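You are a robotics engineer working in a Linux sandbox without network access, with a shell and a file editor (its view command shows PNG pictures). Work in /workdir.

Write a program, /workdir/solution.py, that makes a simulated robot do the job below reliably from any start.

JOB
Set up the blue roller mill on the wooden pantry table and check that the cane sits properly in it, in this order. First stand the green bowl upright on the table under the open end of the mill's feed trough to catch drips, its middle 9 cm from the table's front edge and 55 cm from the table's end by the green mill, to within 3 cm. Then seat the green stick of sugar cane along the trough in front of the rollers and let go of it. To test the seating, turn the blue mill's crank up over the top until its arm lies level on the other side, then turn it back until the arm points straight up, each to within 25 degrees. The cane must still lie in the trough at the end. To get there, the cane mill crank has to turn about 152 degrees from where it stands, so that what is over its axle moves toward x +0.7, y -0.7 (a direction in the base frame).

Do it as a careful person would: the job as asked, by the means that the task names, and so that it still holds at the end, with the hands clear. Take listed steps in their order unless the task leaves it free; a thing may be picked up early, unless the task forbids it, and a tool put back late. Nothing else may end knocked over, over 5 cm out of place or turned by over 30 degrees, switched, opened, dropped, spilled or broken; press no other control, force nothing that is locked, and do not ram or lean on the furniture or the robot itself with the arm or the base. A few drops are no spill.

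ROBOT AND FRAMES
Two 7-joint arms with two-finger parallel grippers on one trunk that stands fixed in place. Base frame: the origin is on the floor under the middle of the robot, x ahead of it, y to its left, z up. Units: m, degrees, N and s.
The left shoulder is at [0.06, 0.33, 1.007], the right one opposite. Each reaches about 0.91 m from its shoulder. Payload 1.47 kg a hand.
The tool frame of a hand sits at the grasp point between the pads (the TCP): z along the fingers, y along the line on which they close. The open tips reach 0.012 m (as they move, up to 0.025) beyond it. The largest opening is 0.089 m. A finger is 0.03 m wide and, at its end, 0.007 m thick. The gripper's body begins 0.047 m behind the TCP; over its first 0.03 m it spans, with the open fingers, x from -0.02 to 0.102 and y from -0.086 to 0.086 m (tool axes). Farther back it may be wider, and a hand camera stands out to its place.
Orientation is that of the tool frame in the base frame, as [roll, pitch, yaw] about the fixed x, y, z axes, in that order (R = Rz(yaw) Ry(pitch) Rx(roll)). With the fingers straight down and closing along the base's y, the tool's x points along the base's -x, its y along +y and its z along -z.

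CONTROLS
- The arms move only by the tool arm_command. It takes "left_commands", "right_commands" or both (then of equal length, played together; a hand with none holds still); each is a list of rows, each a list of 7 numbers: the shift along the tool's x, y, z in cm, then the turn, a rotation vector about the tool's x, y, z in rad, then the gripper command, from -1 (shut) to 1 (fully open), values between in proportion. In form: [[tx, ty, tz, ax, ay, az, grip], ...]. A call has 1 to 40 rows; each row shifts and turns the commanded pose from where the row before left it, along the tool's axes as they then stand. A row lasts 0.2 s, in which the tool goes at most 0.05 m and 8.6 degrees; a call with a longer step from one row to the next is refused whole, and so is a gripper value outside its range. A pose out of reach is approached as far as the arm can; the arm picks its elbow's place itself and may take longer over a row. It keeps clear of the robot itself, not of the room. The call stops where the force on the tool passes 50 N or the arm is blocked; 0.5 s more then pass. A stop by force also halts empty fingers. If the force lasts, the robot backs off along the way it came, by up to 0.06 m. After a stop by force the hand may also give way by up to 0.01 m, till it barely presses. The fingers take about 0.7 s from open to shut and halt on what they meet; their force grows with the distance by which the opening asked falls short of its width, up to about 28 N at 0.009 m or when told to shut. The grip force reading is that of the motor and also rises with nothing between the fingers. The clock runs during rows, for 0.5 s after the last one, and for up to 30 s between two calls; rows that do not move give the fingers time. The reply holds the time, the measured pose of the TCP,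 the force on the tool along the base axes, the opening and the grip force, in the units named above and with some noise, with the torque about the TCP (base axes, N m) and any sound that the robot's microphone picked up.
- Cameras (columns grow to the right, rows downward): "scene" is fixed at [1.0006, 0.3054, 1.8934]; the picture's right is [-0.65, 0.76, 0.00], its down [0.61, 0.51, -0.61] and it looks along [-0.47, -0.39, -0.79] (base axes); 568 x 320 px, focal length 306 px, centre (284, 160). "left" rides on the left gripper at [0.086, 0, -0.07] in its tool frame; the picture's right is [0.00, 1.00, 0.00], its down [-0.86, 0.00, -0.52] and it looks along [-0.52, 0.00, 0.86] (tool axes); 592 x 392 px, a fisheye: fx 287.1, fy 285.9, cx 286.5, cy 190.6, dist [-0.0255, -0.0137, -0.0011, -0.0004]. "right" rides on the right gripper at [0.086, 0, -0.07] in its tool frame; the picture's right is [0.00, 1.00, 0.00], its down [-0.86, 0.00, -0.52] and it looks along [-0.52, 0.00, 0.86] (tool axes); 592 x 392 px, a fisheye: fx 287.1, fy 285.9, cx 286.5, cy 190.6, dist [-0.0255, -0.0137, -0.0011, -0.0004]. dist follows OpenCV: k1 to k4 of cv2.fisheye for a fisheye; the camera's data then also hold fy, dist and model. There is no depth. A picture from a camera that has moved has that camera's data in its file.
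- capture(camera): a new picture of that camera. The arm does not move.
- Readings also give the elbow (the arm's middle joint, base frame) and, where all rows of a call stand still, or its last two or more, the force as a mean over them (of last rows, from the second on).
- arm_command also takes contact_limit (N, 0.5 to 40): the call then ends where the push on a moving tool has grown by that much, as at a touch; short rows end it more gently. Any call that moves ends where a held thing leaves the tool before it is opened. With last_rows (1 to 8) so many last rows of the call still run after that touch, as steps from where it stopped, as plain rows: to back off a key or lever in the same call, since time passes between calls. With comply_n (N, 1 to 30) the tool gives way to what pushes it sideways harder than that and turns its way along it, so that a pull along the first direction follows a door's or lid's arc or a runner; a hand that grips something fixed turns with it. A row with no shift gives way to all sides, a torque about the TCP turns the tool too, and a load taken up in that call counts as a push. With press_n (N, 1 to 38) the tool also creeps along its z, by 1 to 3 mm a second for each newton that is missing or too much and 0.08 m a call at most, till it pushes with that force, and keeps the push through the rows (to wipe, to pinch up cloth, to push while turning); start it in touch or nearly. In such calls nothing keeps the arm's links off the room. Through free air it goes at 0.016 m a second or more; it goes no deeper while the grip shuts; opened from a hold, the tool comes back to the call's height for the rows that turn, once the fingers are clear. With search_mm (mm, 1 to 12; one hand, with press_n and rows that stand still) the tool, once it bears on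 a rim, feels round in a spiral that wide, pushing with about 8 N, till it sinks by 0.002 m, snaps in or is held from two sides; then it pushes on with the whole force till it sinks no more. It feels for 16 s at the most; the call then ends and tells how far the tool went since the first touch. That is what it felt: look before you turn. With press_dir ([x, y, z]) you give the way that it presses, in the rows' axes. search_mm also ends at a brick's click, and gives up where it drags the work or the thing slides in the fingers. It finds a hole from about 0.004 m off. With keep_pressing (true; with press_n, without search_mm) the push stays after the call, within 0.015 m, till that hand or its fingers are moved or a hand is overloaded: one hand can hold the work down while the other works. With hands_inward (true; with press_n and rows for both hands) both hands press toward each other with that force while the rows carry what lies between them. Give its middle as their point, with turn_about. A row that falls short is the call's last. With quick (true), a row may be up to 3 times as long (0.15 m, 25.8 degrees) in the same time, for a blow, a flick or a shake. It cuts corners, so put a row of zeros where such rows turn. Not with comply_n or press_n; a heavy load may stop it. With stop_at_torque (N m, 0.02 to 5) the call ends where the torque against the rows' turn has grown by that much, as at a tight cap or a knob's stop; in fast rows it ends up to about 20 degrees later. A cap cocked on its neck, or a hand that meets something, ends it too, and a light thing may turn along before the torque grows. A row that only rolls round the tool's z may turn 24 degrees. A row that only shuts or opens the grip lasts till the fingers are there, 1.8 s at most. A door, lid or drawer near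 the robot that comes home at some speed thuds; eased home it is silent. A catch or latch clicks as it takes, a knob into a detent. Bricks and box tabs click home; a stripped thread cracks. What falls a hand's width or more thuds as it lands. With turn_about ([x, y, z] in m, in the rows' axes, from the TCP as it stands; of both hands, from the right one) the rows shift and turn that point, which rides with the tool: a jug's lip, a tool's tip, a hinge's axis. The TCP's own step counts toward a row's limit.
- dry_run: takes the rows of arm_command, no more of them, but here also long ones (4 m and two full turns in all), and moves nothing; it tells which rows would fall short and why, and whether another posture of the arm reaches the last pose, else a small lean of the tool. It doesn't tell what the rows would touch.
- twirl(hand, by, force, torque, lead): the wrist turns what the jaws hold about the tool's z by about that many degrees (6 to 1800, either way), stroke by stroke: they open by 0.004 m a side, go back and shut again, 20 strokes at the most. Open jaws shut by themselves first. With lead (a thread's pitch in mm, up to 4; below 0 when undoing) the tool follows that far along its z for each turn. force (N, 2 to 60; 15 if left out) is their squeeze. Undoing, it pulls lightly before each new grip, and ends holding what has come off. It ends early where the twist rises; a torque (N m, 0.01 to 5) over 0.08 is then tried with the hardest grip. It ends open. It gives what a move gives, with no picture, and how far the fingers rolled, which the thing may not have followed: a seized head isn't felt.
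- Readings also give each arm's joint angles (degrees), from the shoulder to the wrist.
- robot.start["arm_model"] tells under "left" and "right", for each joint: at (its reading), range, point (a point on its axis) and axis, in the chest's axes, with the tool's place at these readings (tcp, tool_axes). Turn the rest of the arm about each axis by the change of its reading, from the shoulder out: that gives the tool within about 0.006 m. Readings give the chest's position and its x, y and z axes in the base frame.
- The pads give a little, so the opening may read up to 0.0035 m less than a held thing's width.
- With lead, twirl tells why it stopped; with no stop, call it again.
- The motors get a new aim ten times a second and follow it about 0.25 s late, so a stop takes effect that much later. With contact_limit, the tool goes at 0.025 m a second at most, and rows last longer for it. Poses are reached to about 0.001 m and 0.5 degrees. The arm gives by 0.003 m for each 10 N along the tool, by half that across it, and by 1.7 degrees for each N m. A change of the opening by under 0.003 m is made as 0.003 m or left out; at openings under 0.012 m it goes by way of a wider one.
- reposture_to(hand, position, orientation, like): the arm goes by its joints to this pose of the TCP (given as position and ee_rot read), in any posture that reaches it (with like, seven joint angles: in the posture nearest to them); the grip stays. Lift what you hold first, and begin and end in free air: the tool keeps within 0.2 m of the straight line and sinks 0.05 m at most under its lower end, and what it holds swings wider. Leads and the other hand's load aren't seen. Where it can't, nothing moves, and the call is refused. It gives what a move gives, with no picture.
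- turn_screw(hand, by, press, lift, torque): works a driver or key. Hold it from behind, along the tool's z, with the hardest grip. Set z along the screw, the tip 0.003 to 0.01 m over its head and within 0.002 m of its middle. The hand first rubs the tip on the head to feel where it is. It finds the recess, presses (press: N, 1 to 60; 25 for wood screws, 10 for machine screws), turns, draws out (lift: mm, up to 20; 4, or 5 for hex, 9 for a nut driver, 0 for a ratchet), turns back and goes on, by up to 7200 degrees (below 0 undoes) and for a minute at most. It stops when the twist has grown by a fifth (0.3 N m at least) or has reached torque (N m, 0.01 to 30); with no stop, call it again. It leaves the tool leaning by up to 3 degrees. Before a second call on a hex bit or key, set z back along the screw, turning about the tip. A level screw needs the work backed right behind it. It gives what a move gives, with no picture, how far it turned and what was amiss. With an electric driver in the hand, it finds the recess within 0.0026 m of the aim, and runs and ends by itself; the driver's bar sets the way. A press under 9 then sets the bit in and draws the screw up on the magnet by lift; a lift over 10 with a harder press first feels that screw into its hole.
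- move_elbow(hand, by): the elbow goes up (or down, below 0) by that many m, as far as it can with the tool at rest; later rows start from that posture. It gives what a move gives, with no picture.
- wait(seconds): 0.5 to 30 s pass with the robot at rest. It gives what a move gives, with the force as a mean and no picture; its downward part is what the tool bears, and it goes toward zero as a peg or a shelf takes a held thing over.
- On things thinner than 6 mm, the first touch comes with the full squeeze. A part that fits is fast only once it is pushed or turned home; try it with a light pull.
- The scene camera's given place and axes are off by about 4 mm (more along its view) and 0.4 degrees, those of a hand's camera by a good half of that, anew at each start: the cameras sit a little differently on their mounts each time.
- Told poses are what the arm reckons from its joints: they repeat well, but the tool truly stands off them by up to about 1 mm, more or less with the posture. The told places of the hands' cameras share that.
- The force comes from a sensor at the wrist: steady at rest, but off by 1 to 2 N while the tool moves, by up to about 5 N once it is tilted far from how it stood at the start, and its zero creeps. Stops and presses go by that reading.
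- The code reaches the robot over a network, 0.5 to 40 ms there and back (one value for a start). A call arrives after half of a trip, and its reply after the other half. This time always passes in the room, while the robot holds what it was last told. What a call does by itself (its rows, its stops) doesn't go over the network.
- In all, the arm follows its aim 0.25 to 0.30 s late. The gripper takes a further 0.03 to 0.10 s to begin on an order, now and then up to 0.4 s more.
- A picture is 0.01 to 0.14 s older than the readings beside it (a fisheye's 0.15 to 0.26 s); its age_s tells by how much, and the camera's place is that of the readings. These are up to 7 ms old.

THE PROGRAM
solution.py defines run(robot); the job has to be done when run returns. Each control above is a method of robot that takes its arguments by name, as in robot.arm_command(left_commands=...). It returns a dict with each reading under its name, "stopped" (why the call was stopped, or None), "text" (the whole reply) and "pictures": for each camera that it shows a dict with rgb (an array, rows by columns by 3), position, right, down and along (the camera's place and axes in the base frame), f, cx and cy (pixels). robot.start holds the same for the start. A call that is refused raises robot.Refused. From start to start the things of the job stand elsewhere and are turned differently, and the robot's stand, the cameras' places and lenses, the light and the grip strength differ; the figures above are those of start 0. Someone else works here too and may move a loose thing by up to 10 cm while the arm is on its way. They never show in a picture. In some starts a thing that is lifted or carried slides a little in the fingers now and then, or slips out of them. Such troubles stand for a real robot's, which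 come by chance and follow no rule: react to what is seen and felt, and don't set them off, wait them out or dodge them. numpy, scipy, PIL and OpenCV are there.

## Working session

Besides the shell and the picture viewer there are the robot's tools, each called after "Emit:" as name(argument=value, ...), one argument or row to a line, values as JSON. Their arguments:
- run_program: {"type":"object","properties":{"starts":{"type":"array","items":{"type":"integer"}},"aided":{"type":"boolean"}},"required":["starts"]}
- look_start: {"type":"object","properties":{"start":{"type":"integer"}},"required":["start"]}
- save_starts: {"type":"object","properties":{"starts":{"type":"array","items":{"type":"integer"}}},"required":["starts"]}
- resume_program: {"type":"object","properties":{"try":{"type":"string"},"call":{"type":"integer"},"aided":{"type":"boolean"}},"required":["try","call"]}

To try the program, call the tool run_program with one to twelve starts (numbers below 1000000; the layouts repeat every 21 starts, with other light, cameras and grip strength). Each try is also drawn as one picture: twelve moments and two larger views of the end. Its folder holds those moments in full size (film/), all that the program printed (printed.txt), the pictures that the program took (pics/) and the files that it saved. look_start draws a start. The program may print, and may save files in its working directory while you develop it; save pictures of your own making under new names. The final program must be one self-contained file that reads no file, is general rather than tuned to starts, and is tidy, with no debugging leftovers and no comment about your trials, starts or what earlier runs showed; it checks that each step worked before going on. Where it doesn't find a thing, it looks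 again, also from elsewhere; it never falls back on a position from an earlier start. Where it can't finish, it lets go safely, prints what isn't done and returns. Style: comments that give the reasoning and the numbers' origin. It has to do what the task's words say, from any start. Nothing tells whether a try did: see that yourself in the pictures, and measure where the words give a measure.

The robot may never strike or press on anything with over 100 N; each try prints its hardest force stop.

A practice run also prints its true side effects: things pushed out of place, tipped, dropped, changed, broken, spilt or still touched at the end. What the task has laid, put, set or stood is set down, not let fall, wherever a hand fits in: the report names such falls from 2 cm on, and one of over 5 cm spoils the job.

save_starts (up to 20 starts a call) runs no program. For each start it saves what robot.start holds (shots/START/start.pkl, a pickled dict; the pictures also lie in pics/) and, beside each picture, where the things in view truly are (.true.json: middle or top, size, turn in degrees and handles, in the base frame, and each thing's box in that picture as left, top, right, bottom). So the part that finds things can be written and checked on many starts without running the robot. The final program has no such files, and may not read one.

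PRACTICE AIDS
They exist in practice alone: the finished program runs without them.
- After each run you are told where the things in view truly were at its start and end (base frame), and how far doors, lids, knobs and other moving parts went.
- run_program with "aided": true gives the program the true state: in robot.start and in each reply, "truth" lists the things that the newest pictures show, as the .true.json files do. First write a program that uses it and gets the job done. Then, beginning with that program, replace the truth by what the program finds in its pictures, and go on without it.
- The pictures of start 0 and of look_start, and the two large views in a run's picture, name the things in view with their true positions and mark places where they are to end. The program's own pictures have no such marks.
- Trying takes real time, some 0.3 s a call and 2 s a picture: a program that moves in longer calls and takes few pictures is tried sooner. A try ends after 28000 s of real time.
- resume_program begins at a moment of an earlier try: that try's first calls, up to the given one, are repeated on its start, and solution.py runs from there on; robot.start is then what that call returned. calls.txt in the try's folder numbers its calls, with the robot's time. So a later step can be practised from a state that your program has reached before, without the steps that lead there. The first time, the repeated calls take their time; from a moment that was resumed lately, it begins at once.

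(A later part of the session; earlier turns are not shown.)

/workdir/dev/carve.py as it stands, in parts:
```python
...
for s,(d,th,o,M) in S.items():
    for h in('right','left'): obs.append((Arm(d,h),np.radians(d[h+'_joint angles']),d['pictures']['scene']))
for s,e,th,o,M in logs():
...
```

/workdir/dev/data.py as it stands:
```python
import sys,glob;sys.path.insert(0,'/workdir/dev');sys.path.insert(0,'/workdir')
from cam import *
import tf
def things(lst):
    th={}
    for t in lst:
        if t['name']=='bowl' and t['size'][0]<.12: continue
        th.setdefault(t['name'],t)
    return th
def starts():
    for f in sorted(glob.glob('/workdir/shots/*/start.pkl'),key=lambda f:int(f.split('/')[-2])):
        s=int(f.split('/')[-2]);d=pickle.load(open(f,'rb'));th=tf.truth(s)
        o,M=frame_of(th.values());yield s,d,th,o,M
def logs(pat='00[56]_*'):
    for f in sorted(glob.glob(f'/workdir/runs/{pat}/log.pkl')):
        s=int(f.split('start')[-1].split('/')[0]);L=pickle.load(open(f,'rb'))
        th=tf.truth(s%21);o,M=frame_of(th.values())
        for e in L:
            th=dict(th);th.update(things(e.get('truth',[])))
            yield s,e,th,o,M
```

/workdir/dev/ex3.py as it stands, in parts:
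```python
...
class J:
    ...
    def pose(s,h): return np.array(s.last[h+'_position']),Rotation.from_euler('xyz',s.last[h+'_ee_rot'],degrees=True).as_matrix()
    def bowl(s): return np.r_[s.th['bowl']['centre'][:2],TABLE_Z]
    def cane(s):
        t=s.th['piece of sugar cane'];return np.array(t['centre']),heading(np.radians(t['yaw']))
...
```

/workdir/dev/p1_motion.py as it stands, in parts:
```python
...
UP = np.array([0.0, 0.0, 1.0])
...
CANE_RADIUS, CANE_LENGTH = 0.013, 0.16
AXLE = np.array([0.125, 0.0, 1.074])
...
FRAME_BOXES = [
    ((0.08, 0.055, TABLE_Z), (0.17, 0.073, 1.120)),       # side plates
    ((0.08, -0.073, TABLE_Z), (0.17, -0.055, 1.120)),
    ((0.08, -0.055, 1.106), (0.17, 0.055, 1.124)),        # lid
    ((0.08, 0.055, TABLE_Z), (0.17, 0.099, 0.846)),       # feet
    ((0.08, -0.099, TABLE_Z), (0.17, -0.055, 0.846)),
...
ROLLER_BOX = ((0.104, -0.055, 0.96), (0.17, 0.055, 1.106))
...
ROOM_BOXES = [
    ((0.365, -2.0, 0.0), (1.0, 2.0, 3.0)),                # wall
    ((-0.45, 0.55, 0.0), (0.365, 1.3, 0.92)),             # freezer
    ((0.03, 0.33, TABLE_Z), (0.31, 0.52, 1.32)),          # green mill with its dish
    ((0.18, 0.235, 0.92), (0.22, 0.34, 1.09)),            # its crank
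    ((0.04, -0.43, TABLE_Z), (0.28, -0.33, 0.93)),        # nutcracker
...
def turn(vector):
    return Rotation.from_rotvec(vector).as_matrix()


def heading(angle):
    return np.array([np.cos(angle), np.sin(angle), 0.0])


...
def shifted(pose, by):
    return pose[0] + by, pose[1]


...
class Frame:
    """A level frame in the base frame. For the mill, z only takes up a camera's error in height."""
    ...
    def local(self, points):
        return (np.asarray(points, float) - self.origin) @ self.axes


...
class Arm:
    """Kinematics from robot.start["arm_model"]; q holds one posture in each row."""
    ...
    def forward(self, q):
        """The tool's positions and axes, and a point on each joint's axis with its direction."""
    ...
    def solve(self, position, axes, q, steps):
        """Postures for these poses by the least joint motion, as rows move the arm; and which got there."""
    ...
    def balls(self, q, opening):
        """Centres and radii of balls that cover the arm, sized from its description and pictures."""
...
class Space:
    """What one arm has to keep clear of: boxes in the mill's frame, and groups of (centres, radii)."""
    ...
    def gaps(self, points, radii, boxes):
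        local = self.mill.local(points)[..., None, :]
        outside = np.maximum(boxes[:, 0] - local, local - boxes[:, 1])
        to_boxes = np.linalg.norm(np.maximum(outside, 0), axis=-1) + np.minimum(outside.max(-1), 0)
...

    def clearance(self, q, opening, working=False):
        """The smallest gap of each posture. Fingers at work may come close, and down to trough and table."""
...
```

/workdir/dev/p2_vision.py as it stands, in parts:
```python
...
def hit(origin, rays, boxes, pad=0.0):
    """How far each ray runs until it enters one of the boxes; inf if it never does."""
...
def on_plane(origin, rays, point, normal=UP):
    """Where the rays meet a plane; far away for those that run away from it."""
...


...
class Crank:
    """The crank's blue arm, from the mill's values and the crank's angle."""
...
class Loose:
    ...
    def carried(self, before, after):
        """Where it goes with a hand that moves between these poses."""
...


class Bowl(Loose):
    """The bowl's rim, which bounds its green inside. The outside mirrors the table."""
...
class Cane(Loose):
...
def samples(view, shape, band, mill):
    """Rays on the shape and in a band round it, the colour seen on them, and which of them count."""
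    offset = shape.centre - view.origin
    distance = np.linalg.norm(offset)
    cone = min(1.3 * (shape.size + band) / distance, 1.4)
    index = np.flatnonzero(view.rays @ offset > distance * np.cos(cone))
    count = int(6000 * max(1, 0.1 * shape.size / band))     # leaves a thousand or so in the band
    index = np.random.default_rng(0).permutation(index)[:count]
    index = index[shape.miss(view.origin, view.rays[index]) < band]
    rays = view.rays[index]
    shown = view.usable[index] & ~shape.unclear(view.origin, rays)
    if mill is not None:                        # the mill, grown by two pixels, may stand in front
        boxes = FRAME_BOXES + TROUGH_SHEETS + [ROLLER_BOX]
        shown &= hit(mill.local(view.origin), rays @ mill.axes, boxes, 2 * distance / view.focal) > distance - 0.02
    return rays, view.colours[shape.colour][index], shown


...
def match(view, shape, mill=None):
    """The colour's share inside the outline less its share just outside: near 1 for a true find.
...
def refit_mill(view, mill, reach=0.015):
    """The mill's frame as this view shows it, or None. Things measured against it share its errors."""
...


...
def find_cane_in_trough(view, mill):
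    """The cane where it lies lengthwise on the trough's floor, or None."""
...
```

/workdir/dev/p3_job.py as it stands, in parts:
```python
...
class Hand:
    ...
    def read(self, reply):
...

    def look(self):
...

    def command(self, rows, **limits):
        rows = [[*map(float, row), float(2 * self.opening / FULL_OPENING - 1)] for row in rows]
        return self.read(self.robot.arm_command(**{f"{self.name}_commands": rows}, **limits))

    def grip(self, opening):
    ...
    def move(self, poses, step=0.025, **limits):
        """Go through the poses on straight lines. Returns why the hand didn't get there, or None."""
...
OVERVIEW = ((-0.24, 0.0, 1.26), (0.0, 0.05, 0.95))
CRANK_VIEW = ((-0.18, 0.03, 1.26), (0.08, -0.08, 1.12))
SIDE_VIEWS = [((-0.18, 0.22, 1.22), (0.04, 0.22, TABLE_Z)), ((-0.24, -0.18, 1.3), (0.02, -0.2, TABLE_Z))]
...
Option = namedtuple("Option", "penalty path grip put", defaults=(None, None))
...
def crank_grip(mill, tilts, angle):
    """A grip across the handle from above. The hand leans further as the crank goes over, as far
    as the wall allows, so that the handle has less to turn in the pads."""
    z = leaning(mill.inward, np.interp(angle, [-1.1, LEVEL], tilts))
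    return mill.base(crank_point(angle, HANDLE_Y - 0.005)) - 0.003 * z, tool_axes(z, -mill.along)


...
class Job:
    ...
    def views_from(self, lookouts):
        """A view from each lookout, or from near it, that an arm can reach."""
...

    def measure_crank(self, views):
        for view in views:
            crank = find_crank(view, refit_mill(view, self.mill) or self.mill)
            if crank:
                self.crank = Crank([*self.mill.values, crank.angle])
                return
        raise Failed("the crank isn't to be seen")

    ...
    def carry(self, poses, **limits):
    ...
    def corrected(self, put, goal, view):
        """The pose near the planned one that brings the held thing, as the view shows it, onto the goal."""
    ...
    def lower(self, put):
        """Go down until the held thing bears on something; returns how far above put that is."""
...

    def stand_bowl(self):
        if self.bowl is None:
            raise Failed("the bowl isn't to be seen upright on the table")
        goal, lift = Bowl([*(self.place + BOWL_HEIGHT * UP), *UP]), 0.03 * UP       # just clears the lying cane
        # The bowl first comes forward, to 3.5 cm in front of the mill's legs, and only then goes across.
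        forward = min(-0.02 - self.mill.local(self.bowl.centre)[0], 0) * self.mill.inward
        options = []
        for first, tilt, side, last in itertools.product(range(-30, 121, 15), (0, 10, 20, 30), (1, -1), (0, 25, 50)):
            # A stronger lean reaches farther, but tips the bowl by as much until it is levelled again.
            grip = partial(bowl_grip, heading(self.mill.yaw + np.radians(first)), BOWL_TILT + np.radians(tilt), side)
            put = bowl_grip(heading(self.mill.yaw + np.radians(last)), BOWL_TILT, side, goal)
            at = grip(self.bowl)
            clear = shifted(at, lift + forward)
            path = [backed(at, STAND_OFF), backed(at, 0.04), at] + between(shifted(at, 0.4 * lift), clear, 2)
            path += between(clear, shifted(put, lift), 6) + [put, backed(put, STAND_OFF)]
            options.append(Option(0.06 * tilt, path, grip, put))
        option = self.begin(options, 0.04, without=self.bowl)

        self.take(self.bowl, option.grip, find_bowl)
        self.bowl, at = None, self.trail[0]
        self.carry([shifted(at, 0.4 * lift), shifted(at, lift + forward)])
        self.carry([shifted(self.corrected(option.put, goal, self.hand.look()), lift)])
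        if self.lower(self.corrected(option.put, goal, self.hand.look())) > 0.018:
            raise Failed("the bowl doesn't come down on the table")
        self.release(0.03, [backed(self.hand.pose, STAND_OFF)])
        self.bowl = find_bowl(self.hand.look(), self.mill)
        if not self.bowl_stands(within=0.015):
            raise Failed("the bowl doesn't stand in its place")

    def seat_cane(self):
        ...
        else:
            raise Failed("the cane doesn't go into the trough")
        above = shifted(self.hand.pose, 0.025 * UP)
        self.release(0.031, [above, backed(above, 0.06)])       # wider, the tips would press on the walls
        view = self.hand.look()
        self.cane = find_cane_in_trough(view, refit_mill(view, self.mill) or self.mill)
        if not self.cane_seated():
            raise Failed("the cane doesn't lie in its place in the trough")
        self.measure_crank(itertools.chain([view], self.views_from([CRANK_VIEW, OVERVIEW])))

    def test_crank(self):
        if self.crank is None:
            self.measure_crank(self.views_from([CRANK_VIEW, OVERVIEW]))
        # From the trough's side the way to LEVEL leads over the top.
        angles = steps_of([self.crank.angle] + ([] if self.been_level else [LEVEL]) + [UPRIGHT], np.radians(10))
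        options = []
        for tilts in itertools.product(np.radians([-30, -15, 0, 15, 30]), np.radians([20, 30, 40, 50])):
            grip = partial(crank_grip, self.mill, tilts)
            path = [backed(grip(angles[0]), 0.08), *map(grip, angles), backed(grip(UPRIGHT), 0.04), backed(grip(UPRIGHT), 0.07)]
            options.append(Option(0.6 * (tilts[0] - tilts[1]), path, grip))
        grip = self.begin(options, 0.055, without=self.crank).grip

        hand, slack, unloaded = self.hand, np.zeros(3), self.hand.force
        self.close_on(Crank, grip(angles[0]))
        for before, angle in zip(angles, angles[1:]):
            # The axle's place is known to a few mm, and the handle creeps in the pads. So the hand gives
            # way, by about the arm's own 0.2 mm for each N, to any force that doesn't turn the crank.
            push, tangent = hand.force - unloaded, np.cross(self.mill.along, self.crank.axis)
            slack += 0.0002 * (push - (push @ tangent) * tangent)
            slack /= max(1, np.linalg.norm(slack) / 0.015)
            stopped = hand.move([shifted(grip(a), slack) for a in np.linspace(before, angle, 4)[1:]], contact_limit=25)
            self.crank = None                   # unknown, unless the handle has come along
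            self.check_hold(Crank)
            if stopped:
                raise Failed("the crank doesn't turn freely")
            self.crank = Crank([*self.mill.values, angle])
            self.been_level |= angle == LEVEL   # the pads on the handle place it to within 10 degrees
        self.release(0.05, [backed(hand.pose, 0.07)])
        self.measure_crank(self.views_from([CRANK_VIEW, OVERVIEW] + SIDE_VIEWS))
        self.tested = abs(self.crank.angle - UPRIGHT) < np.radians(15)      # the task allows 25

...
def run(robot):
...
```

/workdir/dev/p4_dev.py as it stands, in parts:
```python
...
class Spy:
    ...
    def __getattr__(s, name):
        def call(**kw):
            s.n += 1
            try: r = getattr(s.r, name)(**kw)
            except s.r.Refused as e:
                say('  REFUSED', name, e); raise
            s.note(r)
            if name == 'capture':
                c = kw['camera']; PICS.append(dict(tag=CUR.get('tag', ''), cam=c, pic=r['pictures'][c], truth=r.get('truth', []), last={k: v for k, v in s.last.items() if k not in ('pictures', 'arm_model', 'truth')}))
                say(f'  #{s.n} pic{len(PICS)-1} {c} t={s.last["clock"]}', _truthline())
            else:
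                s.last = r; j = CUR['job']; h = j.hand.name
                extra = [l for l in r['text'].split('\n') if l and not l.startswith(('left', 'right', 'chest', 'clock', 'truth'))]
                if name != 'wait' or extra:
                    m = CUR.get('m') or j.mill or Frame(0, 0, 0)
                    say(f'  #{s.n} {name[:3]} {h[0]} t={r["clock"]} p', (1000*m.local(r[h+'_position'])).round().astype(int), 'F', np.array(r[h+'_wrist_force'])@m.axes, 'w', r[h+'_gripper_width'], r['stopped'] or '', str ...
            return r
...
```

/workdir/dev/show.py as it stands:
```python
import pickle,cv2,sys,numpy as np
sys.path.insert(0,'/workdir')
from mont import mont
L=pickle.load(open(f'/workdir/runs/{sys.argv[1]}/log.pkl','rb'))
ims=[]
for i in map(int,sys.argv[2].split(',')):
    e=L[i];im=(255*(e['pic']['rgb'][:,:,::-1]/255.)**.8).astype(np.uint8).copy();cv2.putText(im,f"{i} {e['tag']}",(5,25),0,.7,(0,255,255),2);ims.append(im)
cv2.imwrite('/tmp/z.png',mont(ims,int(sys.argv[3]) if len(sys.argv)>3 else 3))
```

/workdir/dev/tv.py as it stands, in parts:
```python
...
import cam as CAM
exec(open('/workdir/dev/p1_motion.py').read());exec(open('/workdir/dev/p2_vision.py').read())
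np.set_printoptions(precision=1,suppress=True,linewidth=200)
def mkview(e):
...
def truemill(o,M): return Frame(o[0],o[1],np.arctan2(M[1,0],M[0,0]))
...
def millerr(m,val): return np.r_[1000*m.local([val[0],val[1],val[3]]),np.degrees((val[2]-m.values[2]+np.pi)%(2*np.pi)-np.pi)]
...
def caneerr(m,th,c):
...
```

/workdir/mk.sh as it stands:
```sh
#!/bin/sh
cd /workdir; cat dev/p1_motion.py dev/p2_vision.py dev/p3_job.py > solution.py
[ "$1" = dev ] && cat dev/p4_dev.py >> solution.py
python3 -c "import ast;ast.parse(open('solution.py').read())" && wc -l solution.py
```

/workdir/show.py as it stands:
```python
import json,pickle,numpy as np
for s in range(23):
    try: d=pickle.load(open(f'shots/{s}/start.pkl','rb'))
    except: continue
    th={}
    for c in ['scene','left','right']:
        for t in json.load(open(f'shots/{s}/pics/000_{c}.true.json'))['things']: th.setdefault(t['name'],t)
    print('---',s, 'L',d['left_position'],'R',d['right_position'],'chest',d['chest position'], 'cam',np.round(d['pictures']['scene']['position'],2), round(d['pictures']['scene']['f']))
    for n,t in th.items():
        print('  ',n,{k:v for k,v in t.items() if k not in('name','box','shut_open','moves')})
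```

View /tmp/z.png

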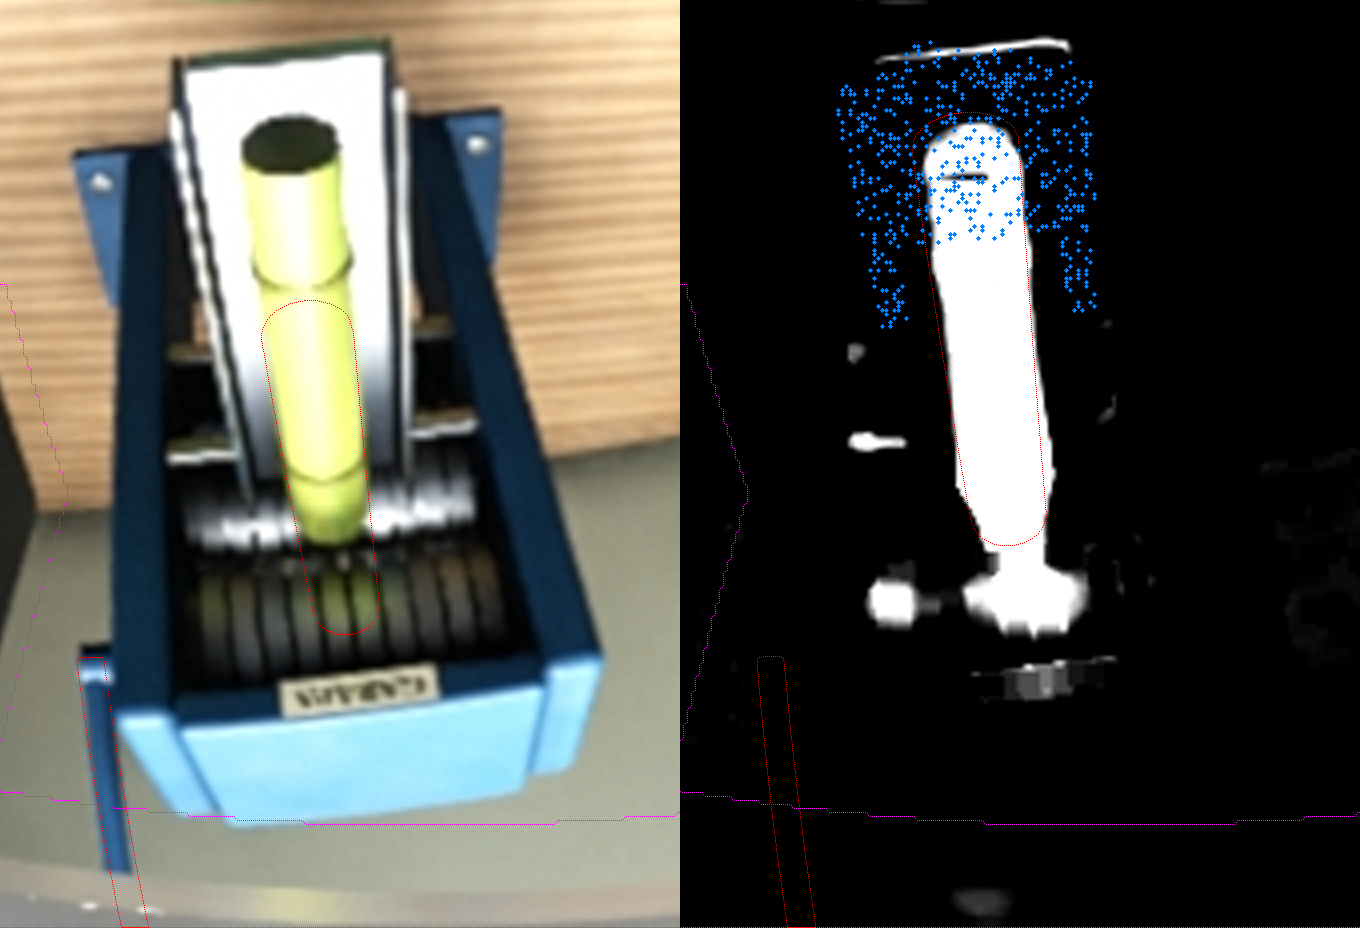

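```bash
cd /workdir && cat > dev/ed.py <<'E'
def sub(f,a,b):
    f='/workdir/dev/'+{'1':'p1_motion.py','2':'p2_vision.py','3':'p3_job.py','4':'p4_dev.py'}[str(f)]
    s=open(f).read();assert s.count(a)==1,(f,a[:60],s.count(a));open(f,'w').write(s.replace(a,b))
E
python3 - <<'E'
import sys;sys.path.insert(0,'dev')
from ed import sub
sub(2,"""        shown &= hit(mill.local(view.origin), rays @ mill.axes, boxes, 2 * distance / view.focal) > distance - 0.02
""","""        depth = np.linalg.norm(on_plane(view.origin, rays, shape.centre + CANE_RADIUS * UP) - view.origin, axis=1)
        shown &= hit(mill.local(view.origin), rays @ mill.axes, boxes, 2 * distance / view.focal) > depth
""")
sub(3,"""        self.carry([shifted(self.corrected(option.put, goal, self.hand.look()), lift)])
        if self.lower(self.corrected(option.put, goal, self.hand.look())) > 0.018:
""","""        self.carry([shifted(option.put, lift)])
        if self.lower(option.put) > 0.018:
""")
sub(3,'''    """A grip across the handle from above. The hand leans further as the crank goes over, as far
    as the wall allows, so that the handle has less to turn in the pads."""''','''    """A grip across the handle from above. The hand's lean runs from the first tilt to the second as
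    the crank goes over: what it turns along with the crank, the handle needn't turn in the pads."""''')
sub(3,"np.radians([-30, -15, 0, 15, 30]), np.radians([20, 30, 40, 50])","np.radians([0, 15, 30, 45, 60]), np.radians([15, 22, 30, 40, 50])")
sub(3,"Option(0.6 * (tilts[0] - tilts[1]), path, grip)","Option(1 + tilts[1] - tilts[0], path, grip)")
sub(3,"""        hand, slack, unloaded = self.hand, np.zeros(3), self.hand.force
""","""        hand, slack, unloaded = self.hand, 0.0, self.hand.force
""")
sub(3,"""            # The axle's place is known to a few mm, and the handle creeps in the pads. So the hand gives
            # way, by about the arm's own 0.2 mm for each N, to any force that doesn't turn the crank.
            push, tangent = hand.force - unloaded, np.cross(self.mill.along, self.crank.axis)
            slack += 0.0002 * (push - (push @ tangent) * tangent)
            slack /= max(1, np.linalg.norm(slack) / 0.015)
            stopped = hand.move([shifted(grip(a), slack) for a in np.linspace(before, angle, 4)[1:]], contact_limit=25)
""","""            # The axle's place is known to a few mm, and the handle rolls a little along the pads. So the
            # hand gives way to a pull along the crank's arm, by about the arm's own 0.2 mm for each N; but
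            # only across the pads, for along them it would let the handle roll out.
            across = hand.pose[1][:, 1]
            pull = ((hand.force - unloaded) @ self.crank.axis) * (across @ self.crank.axis)
            slack = np.clip(slack + 0.0002 * pull, -0.012, 0.012)
            poses = [shifted(grip(a), slack * across) for a in np.linspace(before, angle, 4)[1:]]
            stopped = hand.move(poses, contact_limit=25)
""")
s=open('dev/p3_job.py').read()
s=s.replace("self.views_from([CRANK_VIEW, OVERVIEW] + SIDE_VIEWS)","self.views_from(CRANK_VIEWS)").replace("self.views_from([CRANK_VIEW, OVERVIEW])","self.views_from(CRANK_VIEWS)")
s=s.replace("CRANK_VIEW = ((-0.18, 0.03, 1.26), (0.08, -0.08, 1.12))","CRANK_VIEWS = [((-0.16, 0.08, 1.26), (0.08, -0.08, 1.14)), ((-0.18, -0.28, 1.24), (0.08, -0.08, 1.14))]")
open('dev/p3_job.py','w').write(s)
E
cat > /tmp/a.py <<'E'
exec(open('/workdir/dev/tv.py').read())
for s,e,th,o,M in logs('007*'):
    if th['piece of sugar cane']['centre'][2]>1 and e['last']['right_gripper_width']>.03:
        v=mkview(e);m=truemill(o,M);mm=refit_mill(v,m,.03);c=find_cane_in_trough(v,mm)
        print(e['tag'],millerr(m,mm.values),caneerr(m,th,c),match(v,c,mm))
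E
python3 /tmp/a.py; sed -n 1,12p shots/0/pics/000_scene.true.json | cut -c1-300; cat tf.py | head -20
```

```text
seat_cane [ 0.5 -1.5  1.3 -0.1] [-1.9  1.5  1.3 -0. ] 0.9684682
survey [-5.  -1.7  3.2 -0.3] [-1.1  1.3  3.2 -0.5] 0.9499653
survey [-4.8 -1.2  3.  -0.4] [-1.3  1.3  3.  -0.5] 0.9467201
survey [-5.1 -1.5  3.3 -0.4] [-1.   1.4  3.3 -0.5] 0.95449036
survey [-5.4 -1.4  3.6 -0.4] [-0.9  1.3  3.6 -0.4] 0.94531447
survey [-5.2 -1.4  3.4 -0.5] [-1.3  1.3  3.4 -0.5] 0.9470868
seat_cane [ 1.2 -1.4  5.1 -0.2] [-1.1  1.4  5.1  0.1] 0.9477607
survey [-5.  -1.5  3.  -0.4] [-1.9  1.5  3.  -0.2] 0.9576506
seat_cane [ 1.2 -1.5  5.1 -0.1] [-1.1  1.4  5.1  0.1] 0.96788293
survey [-4.6 -1.5  3.5 -0.4] [-1.8  1.3  3.5 -0.3] 0.9554652
seat_cane [ 0.4 -1.5  3.  -0. ] [-1.4  1.6  3.  -0. ] 0.9727031
{"time_s": 0.0, "things": [{"name": "bowl", "centre": [0.78, -0.084, 0.868], "size": [0.13, 0.124, 0.056], "yaw": 138.0, "tilt": 0, "foot_top_z": [0.84, 0.896], "box": [221, 222, 259, 258]}, {"name": "pantry table", "top": [0.556, -0.457, 0.84], "size": [0.5, 1.6], "yaw": -45.0}, {"name": "piece of 
import json,pickle,numpy as np
def truth(s):
    th={}
    for c in ['scene','left','right']:
        for t in json.load(open(f'shots/{s}/pics/000_{c}.true.json'))['things']: th.setdefault(t['name'],t)
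    return th
def frame(th):
    t=th['pantry table']; a=np.radians(t['yaw'])
    v=np.array([np.cos(a),np.sin(a),0]); u=np.array([-np.sin(a),np.cos(a),0])
    o=np.array(th['cane mill trough']['top']); o[2]=0
    return o,u,v
if __name__=='__main__':
  for s in range(21):
    th=truth(s); o,u,v=frame(th)
    f=lambda p:np.round([(np.array(p)-o)@u,(np.array(p)-o)@v],3)
    b=np.array(th['bowl']['centre']); c=np.array(th['piece of sugar cane']['centre'])
    R=np.array([.06,-.33,1.007]);L=np.array([.06,.33,1.007])
    print(s,'Rsh',f(R),'Lsh',f(L),'bowl',f(b),'cane',f(c),'dist bowl R %.2f L %.2f cane R %.2f L %.2f'%tuple(np.linalg.norm((p-q)[:2]) for p in (b,c) for q in (R,L)))
  th=truth(0);o,u,v=frame(th)
  f=lambda p:np.round([(np.array(p)-o)@u,(np.array(p)-o)@v,p[2]],4)
```

```bash
cd /workdir && cat > dev/mock.py <<'E'
"""kinematic mock: python3 mock.py starts [bowl|cane shift seed]"""
import sys,time;sys.path.insert(0,'/workdir/dev')
from data import *
for f in('p1_motion','p2_vision','p3_job'): exec(open(f'/workdir/dev/{f}.py').read())
np.set_printoptions(precision=1,suppress=True,linewidth=200)
class Fake:
    class Refused(Exception): pass
    def __init__(s,d,th,o,M):
        s.start=d;s.m=Frame(o[0],o[1],np.arctan2(M[1,0],M[0,0]));s.arm={h:Arm(d,h) for h in('left','right')}
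        s.q={h:a.home.copy() for h,a in s.arm.items()};s.w={h:.089 for h in s.arm};s.held=None;s.gap={}
        s.bowl=Bowl([*th['bowl']['centre'][:2],.896,*UP]);t=th['piece of sugar cane'];s.cane=Cane([*t['centre'],*heading(np.radians(t['yaw']))]);s.a=np.radians(-62)
        s.aim={h:s.pose(h) for h in s.arm};s.tag='';s.notes=[]
    def pose(s,h): p,r,_,_=s.arm[h].forward(s.q[h][None]);return p[0],r[0]
    def reply(s,stopped=None):
        r=dict(stopped=stopped,pictures={'scene':0,'left':0,'right':0})
        for h in s.arm:
            p,R=s.pose(h);r.update({h+'_position':p,h+'_ee_rot':Rotation.from_matrix(R).as_euler('xyz',degrees=True),h+'_joint angles':np.degrees(s.q[h]),h+'_wrist_force':[0,0,0],h+'_gripper_width':s.w[h]})
        return r
    def wait(s,**k): return s.reply()
    def capture(s,**k): return s.reply()
    def check(s,h):
        sp=Space(s.arm[h],s.m,FRAME_BOXES+[ROLLER_BOX]+ROOM_BOXES,[(np.array([[9,9,9.]]),.01)],None)
        g=sp.clearance(s.q[h][None],s.w[h],True)[0];s.gap[s.tag]=min(s.gap.get(s.tag,1),g)
    def reposture_to(s,hand,position,orientation,like):
        a=s.q[hand].copy()
        for t in np.linspace(0,1,10): s.q[hand]=a+t*(np.radians(like)-a);s.check(hand)
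        s.aim[hand]=s.pose(hand);return s.reply()
    def arm_command(s,contact_limit=None,**k):
        (h,rows),=[(n.split('_')[0],v) for n,v in k.items() if n.endswith('commands')]
        for row in rows:
            p,R=s.aim[h];s.aim[h]=p+R@np.array(row[:3])/100,R@turn(row[3:6]);b=s.pose(h)
            q,ok=s.arm[h].solve(s.aim[h][0][None],s.aim[h][1][None],s.q[h][None],5);s.q[h]=q[0];a=s.pose(h);s.check(h)
            if not ok[0]: s.notes.append('short:'+s.tag)
            if s.held in('bowl','cane'):
                t=getattr(s,s.held).carried(b,a);setattr(s,s.held,t)
                z=.896 if s.held=='bowl' else 1.04 if t.centre[2]>1 else .853
                if contact_limit==3 and t.centre[2]<z+.002: s.aim[h]=a;return s.reply('touch')
            if s.held=='crank': l=s.m.local(a[0])-AXLE;s.a=np.arctan2(l[0],l[2])
            w=(row[6]+1)/2*.089
            if w>0: s.held=None;s.w[h]=w
            elif not s.held:
                d=np.linalg.norm
                s.held='bowl' if abs(d(a[0]-s.bowl.centre)-.063)<.015 else 'cane' if d(a[0]-s.cane.centre)<.07 else 'crank' if d(a[0]-Crank([*s.m.values,s.a]).handle)<.02 else None
                s.w[h]=dict(bowl=.0066,cane=.0255,crank=.0217).get(s.held,0)
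        return s.reply()
class View:
    def __init__(s,*a): pass
find_mill=lambda v:F.m
refit_mill=lambda v,m,*a:F.m
find_bowl_place=lambda v,m:None
find_bowl=lambda v,m:F.bowl
find_cane=lambda v,m:F.cane if F.cane.centre[2]<.9 else None
find_cane_in_trough=lambda v,m:F.cane if F.cane.centre[2]>1 else None
find_crank=lambda v,m:Crank([*F.m.values,F.a])
find_held=lambda v,t:getattr(F,t.name)
fit=lambda k,v,g,*a,**kw:g
best_match=lambda v,s,*a:s[0]
def wrap(cls,n,post=None):
    f=getattr(cls,n)
    def g(self,*a,**k):
        if not post: F.tag=n[:6]
        try: r=f(self,*a,**k)
        except Failed as e:
            if n=='advance': F.notes.append(f'FAIL {F.tag}: {e}')
            raise
        if post: post(self,r)
        return r
    setattr(cls,n,g)
for n in('survey','stand_bowl','seat_cane','test_crank','measure_crank'): wrap(Job,n)
wrap(Job,'advance',lambda j,r:0)
wrap(Job,'begin',lambda j,r:F.notes.append(f'{F.tag[:3]}:{j.hand.name[0]}{r.penalty:.1f}'+(str((100*r.path[0][1][:,2]@F.m.axes).round().astype(int)[:2]) if r.grip else '')))
ATTEMPTS=3
if __name__=='__main__':
  want=eval(sys.argv[1]);what=sys.argv[2] if len(sys.argv)>2 else None;rng=np.random.default_rng(int(sys.argv[3]) if what else 0)
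  for s,d,th,o,M in starts():
    if s not in want: continue
    F=Fake(d,th,o,M);t=time.time()
    if what:
        while True:
            T=getattr(F,what);c=T.centre+rng.uniform(.05,.1)*heading(rng.uniform(0,7));x,y,_=F.m.local(c)
            N=type(T)([*c,*(T.axis if what=='bowl' else turn(rng.normal()*.5*UP)@T.axis)]);O=F.cane if what=='bowl' else F.bowl
            sp=Space(None,F.m,FRAME_BOXES+ROOM_BOXES,[O.balls()],None);b,r=N.balls()
            if x>-.17 and sp.gaps(b[None],r,sp.boxes[:-1])[0]>.005: break
        setattr(F,what,N)
    print(s,'B',(1000*F.m.local(F.bowl.centre)[:2]).round(),'C',(1000*F.m.local(F.cane.centre)[:2]).round(),end=' ')
    import io,contextlib;buf=io.StringIO()
    with contextlib.redirect_stdout(buf): run(F)
    print(buf.getvalue()[:4],' '.join(dict.fromkeys(F.notes)),'gap',{k[:3]:round(1000*v) for k,v in F.gap.items()},f'{time.time()-t:.0f}s',flush=True)
E
export OMP_NUM_THREADS=1 OPENBLAS_NUM_THREADS=1; (python3 dev/mock.py 'range(0,10)' > /tmp/m1 & python3 dev/mock.py 'range(10,21)' > /tmp/m2; wait); cat /tmp/m1 /tmp/m2
```

```text
0 B [-20. 142.] C [-137.  220.] Done sur:r0.0 sta:r0.0[36 10] sea:r1.2[ 0 50] tes:r1.2[50  0] mea:r2.0 gap {'sur': 96, 'sta': 22, 'sea': 17, 'tes': 30, 'mea': 111} 8s
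1 B [ 20. 213.] C [-137.  220.] Done sur:r0.0 sta:l0.6[51 14] sea:r1.2[ 0 50] tes:r1.2[50  0] mea:r2.0 gap {'sur': 107, 'sta': 40, 'sea': 12, 'tes': 30, 'mea': 111} 6s
2 B [  8. 231.] C [-137.  221.] Done sur:r0.0 sta:r0.0[32 19] sea:r1.1[ 0 37] tes:r1.0[50  0] mea:r2.0 gap {'sur': 96, 'sta': 33, 'sea': 24, 'tes': 46, 'mea': 111} 8s
3 B [ 19. 181.] C [-137.  221.] Done sur:r0.0 sta:r0.0[36 10] sea:r1.1[ 0 37] tes:r1.0[50  0] mea:r2.0 gap {'sur': 96, 'sta': 33, 'sea': 24, 'tes': 46, 'mea': 111} 9s
4 B [ 11. 202.] C [-137.  221.] Done sur:r0.0 sta:r0.0[36 10] sea:r1.1[ 0 37] tes:r1.0[50  0] mea:r2.0 gap {'sur': 96, 'sta': 36, 'sea': 24, 'tes': 46, 'mea': 111} 8s
5 B [  1. 179.] C [-138.  220.] Done sur:r0.0 sta:r0.0[37  0] sea:r1.1[ 0 37] tes:r0.7[71  0] mea:r2.0 gap {'sur': 97, 'sta': 36, 'sea': 20, 'tes': 46, 'mea': 102} 9s
6 B [  4. 160.] C [-138.  220.] Done sur:r0.0 sta:r0.0[36 10] sea:r1.2[ 0 50] tes:r1.2[50  0] mea:r2.0 gap {'sur': 96, 'sta': 29, 'sea': 17, 'tes': 30, 'mea': 111} 7s
7 B [-12. 113.] C [-138.  220.] Done sur:r0.0 sta:r0.0[37  0] sea:r1.1[ 0 37] tes:r1.2[50  0] mea:r2.0 gap {'sur': 92, 'sta': 22, 'sea': 23, 'tes': 30, 'mea': 111} 8s
8 B [ 52. 176.] C [-138.  220.] Done sur:r0.0 sta:r0.0[36 10] sea:r1.2[ 0 50] tes:r0.3[86  0] mea:r0.8 gap {'sur': 120, 'sta': 32, 'sea': 17, 'tes': 52, 'mea': 106} 7s
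9 B [-23. 204.] C [-137.  221.] Done sur:r0.0 sta:r0.0[32 19] sea:r1.1[ 0 37] tes:r1.0[50  0] mea:r2.0 gap {'sur': 96, 'sta': 31, 'sea': 21, 'tes': 46, 'mea': 111} 8s
10 B [ 60. 218.] C [-138.  220.] Done sur:r0.0 sta:r0.0[36 10] sea:r1.1[ 0 37] tes:r0.5[70  0] mea:r0.8 gap {'sur': 120, 'sta': 38, 'sea': 18, 'tes': 49, 'mea': 91} 7s
11 B [-19. 248.] C [-137.  221.] Done sur:r0.0 sta:r0.0[32 19] sea:r1.1[ 0 37] tes:r1.0[50  0] mea:r2.0 gap {'sur': 96, 'sta': 37, 'sea': 24, 'tes': 46, 'mea': 111} 9s
12 B [-26. 197.] C [-137.  221.] Done sur:r0.0 sta:r0.0[32 19] sea:r1.1[ 0 37] tes:r1.0[50  0] mea:r2.0 gap {'sur': 96, 'sta': 30, 'sea': 24, 'tes': 46, 'mea': 111} 9s
13 B [ 39. 205.] C [-137.  220.] Done sur:r0.0 sta:r0.0[36 10] sea:r1.1[ 0 37] tes:r0.3[86  0] mea:r0.6 gap {'sur': 142, 'sta': 36, 'sea': 28, 'tes': 52, 'mea': 140} 6s
14 B [ 63. 173.] C [-138.  220.] Done sur:r0.0 sta:r0.0[37  0] sea:r1.1[ 0 37] tes:r1.0[26  0] mea:r0.0 gap {'sur': 142, 'sta': 35, 'sea': 21, 'tes': 49, 'mea': 109} 6s
15 B [ 41. 212.] C [-138.  220.] Done sur:r0.0 sta:r0.0[36 10] sea:r1.1[ 0 37] tes:r0.2[86  0] mea:r0.8 gap {'sur': 120, 'sta': 37, 'sea': 28, 'tes': 49, 'mea': 97} 8s
16 B [-14. 188.] C [-137.  221.] Done sur:r0.0 sta:r0.0[36 10] sea:r1.1[ 0 37] tes:r1.0[50  0] mea:r2.0 gap {'sur': 96, 'sta': 34, 'sea': 24, 'tes': 46, 'mea': 111} 8s
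17 B [ 28. 223.] C [-137.  221.] Done sur:r0.0 sta:r0.0[32 19] sea:r1.1[ 0 37] tes:r1.0[50  0] mea:r2.0 gap {'sur': 85, 'sta': 33, 'sea': 29, 'tes': 46, 'mea': 111} 8s
18 B [  8. 134.] C [-137.  221.] Done sur:r0.0 sta:r0.0[37  0] sea:r1.1[ 0 37] tes:r1.0[50  0] mea:r2.0 gap {'sur': 96, 'sta': 28, 'sea': 21, 'tes': 46, 'mea': 111} 8s
19 B [ -8. 100.] C [-138.  220.] Done sur:r0.0 sta:r0.0[ 36 -10] sea:r1.1[ 0 37] tes:r0.5[70  0] mea:r0.8 gap {'sur': 120, 'sta': 23, 'sea': 25, 'tes': 49, 'mea': 108} 8s
20 B [ 43. 253.] C [-137.  220.] Not  sur:r0.0 sta:l1.2[65 17] FAIL stand_: the bowl doesn't come down on the table gap {'sur': 47, 'sta': 45} 7s
```

```bash
cd /workdir && ./mk.sh dev
```

```text
1224 solution.py
```

Emit:
run_program(
  starts=[0,2,10,20],
  aided=true,
)

```text
start 0: the program ran to its end; ended at 177 s after 107 calls; force stops 0; side effects: none; picture: runs/008_start0/film.png
truly, at the start (base frame, m): bowl middle [0.78, -0.084, 0.868], turned 138.0 degrees; pantry table top [0.556, -0.457, 0.84], turned -45.0 degrees; piece of sugar cane middle [0.752, 0.054, 0.853], turned -135.0 degrees; cane mill trough top [0.694, -0.198, 1.027], turned -45.0 degrees; cane mill crank middle [0.627, -0.299, 1.128], turned to 118.0 degrees (shut 0.0, open 360.0)
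truly, at the end (base frame, m): bowl middle [0.608, -0.128, 0.868], turned 121.0 degrees; pantry table top [0.556, -0.457, 0.84], turned -45.0 degrees; piece of sugar cane middle [0.7, -0.205, 1.04], turned 135.0 degrees; cane mill trough top [0.694, -0.198, 1.027], turned -45.0 degrees; cane mill crank middle [0.699, -0.37, 1.188], turned to 180.2 degrees (shut 0.0, open 360.0); upper cane roller middle [0.782, -0.287, 1.074], turned to -180.2 degrees (shut 0.0, open 360.0); lower cane roller middle [0.782, -0.287, 1.006], turned to 180.2 degrees (shut 0.0, open 360.0); walnut middle [0.461, -0.28, 0.856], turned -48.0 degrees; bar glass middle [0.782, -0.287, 0.887], turned -45.0 degrees; wooden nut dish middle [0.45, -0.308, 0.856], turned -45.0 degrees; walnut middle [0.457, -0.325, 0.857], turned -56.0 degrees
truly, parts that move: cane mill crank turns from 0 (shut) to 360 (open) degrees: 118 at the start, 117.4 to 261 on the way, 180.2 at the end; upper cane roller turns from 0 (shut) to 360 (open) degrees: -118 at the start, -261 to -117.4 on the way, -180.2 at the end; lower cane roller turns from 0 (shut) to 360 (open) degrees: 118 at the start, 117.4 to 261 on the way, 180.2 at the end; corn mill crank turns from 0 (shut) to 360 (open) degrees: 0 at the start, 0 to 0 on the way, 0 at the end; nut cracker lever turns from -100 (shut) to 0 (open) degrees: -100 at the start, -100 to -100 on the way, -100 at the end
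Done: the bowl stands in its place, the cane lies in the trough, the crank went over and back.
t 177.0 ["the crank isn't in the hand"]

start 2: the program ran to its end; ended at 188 s after 108 calls; force stops 0; side effects: none; picture: runs/008_start2/film.png
truly, at the start (base frame, m): bowl middle [0.827, -0.077, 0.868], turned -78.0 degrees; pantry table top [0.52, -0.492, 0.84], turned -45.0 degrees; piece of sugar cane middle [0.717, 0.019, 0.853], turned -135.0 degrees; cane mill trough top [0.658, -0.234, 1.027], turned -45.0 degrees; cane mill crank middle [0.592, -0.334, 1.128], turned to 118.0 degrees (shut 0.0, open 360.0)
truly, at the end (base frame, m): bowl middle [0.58, -0.165, 0.868], turned -108.0 degrees; pantry table top [0.52, -0.492, 0.84], turned -45.0 degrees; piece of sugar cane middle [0.668, -0.245, 1.04], turned 135.0 degrees; cane mill trough top [0.658, -0.234, 1.027], turned -45.0 degrees; cane mill crank middle [0.665, -0.407, 1.188], turned to 181.0 degrees (shut 0.0, open 360.0); upper cane roller middle [0.747, -0.322, 1.074], turned to -181.0 degrees (shut 0.0, open 360.0); lower cane roller middle [0.747, -0.322, 1.006], turned to 181.0 degrees (shut 0.0, open 360.0); walnut middle [0.426, -0.315, 0.856], turned -48.0 degrees; bar glass middle [0.747, -0.322, 0.887], turned -45.0 degrees; wooden nut dish middle [0.414, -0.344, 0.856], turned -45.0 degrees; walnut middle [0.422, -0.361, 0.857], turned -56.0 degrees
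truly, parts that move: cane mill crank turns from 0 (shut) to 360 (open) degrees: 118 at the start, 118 to 265.4 on the way, 181 at the end; upper cane roller turns from 0 (shut) to 360 (open) degrees: -118 at the start, -265.4 to -118 on the way, -181 at the end; lower cane roller turns from 0 (shut) to 360 (open) degrees: 118 at the start, 118 to 265.4 on the way, 181 at the end; corn mill crank turns from 0 (shut) to 360 (open) degrees: 0 at the start, 0 to 0 on the way, 0 at the end; nut cracker lever turns from -100 (shut) to 0 (open) degrees: -100 at the start, -100 to -100 on the way, -100 at the end
Done: the bowl stands in its place, the cane lies in the trough, the crank went over and back.
t 188.1 ["the crank doesn't turn freely"]

start 10: the program ran to its end; ended at 169 s after 103 calls; force stops 0; side effects: none; picture: runs/008_start10/film.png
truly, at the start (base frame, m): bowl middle [0.785, -0.193, 0.868], turned -81.0 degrees; pantry table top [0.45, -0.563, 0.84], turned -45.0 degrees; piece of sugar cane middle [0.646, -0.052, 0.853], turned -135.0 degrees; cane mill trough top [0.588, -0.305, 1.027], turned -45.0 degrees; cane mill crank middle [0.521, -0.405, 1.128], turned to 118.0 degrees (shut 0.0, open 360.0)
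truly, at the end (base frame, m): bowl middle [0.509, -0.225, 0.868], turned -108.0 degrees; pantry table top [0.45, -0.563, 0.84], turned -45.0 degrees; piece of sugar cane middle [0.595, -0.312, 1.04], turned 135.0 degrees; cane mill trough top [0.588, -0.305, 1.027], turned -45.0 degrees; cane mill crank middle [0.581, -0.465, 1.187], turned to 171.7 degrees (shut 0.0, open 360.0); upper cane roller middle [0.676, -0.393, 1.074], turned to -171.7 degrees (shut 0.0, open 360.0); lower cane roller middle [0.676, -0.393, 1.006], turned to 171.7 degrees (shut 0.0, open 360.0); walnut middle [0.355, -0.386, 0.856], turned -48.0 degrees; bar glass middle [0.676, -0.393, 0.887], turned -45.0 degrees; wooden nut dish middle [0.344, -0.414, 0.856], turned -45.0 degrees; walnut middle [0.351, -0.431, 0.857], turned -56.0 degrees
truly, parts that move: cane mill crank turns from 0 (shut) to 360 (open) degrees: 118 at the start, 118 to 265 on the way, 171.7 at the end; upper cane roller turns from 0 (shut) to 360 (open) degrees: -118 at the start, -265 to -118 on the way, -171.7 at the end; lower cane roller turns from 0 (shut) to 360 (open) degrees: 118 at the start, 118 to 265 on the way, 171.7 at the end; corn mill crank turns from 0 (shut) to 360 (open) degrees: 0 at the start, 0 to 0 on the way, 0 at the end; nut cracker lever turns from -100 (shut) to 0 (open) degrees: -100 at the start, -100 to -100 on the way, -100 at the end
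Done: the bowl stands in its place, the cane lies in the trough, the crank went over and back.
t 169.0 ["the bowl isn't where it was"]

start 20: the program ran to its end; ended at 185 s after 107 calls; force stops 0; side effects: none; picture: runs/008_start20/film.png
truly, at the start (base frame, m): bowl middle [0.903, -0.05, 0.868], turned 156.0 degrees; pantry table top [0.556, -0.457, 0.84], turned -45.0 degrees; piece of sugar cane middle [0.752, 0.054, 0.853], turned -135.0 degrees; cane mill trough top [0.694, -0.198, 1.027], turned -45.0 degrees; cane mill crank middle [0.627, -0.299, 1.128], turned to 118.0 degrees (shut 0.0, open 360.0)
truly, at the end (base frame, m): bowl middle [0.614, -0.125, 0.868], turned 143.0 degrees; pantry table top [0.556, -0.457, 0.84], turned -45.0 degrees; piece of sugar cane middle [0.698, -0.203, 1.04], turned 135.0 degrees; cane mill trough top [0.694, -0.198, 1.027], turned -45.0 degrees; cane mill crank middle [0.699, -0.37, 1.188], turned to 179.8 degrees (shut 0.0, open 360.0); upper cane roller middle [0.782, -0.287, 1.074], turned to -179.8 degrees (shut 0.0, open 360.0); lower cane roller middle [0.782, -0.287, 1.006], turned to 179.8 degrees (shut 0.0, open 360.0); walnut middle [0.461, -0.28, 0.856], turned -48.0 degrees; bar glass middle [0.782, -0.287, 0.887], turned -45.0 degrees; wooden nut dish middle [0.45, -0.308, 0.856], turned -45.0 degrees; walnut middle [0.457, -0.325, 0.857], turned -56.0 degrees; walnut middle [0.421, -0.323, 0.857], turned -44.0 degrees
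truly, parts that move: cane mill crank turns from 0 (shut) to 360 (open) degrees: 118 at the start, 116.5 to 261.9 on the way, 179.8 at the end; upper cane roller turns from 0 (shut) to 360 (open) degrees: -118 at the start, -261.9 to -116.5 on the way, -179.8 at the end; lower cane roller turns from 0 (shut) to 360 (open) degrees: 118 at the start, 116.5 to 261.9 on the way, 179.8 at the end; corn mill crank turns from 0 (shut) to 360 (open) degrees: 0 at the start, 0 to 0 on the way, 0 at the end; nut cracker lever turns from -100 (shut) to 0 (open) degrees: -100 at the start, -100 to -100 on the way, -100 at the end
Done: the bowl stands in its place, the cane lies in the trough, the crank went over and back.
t 184.8 ["the crank isn't in the hand"]
```

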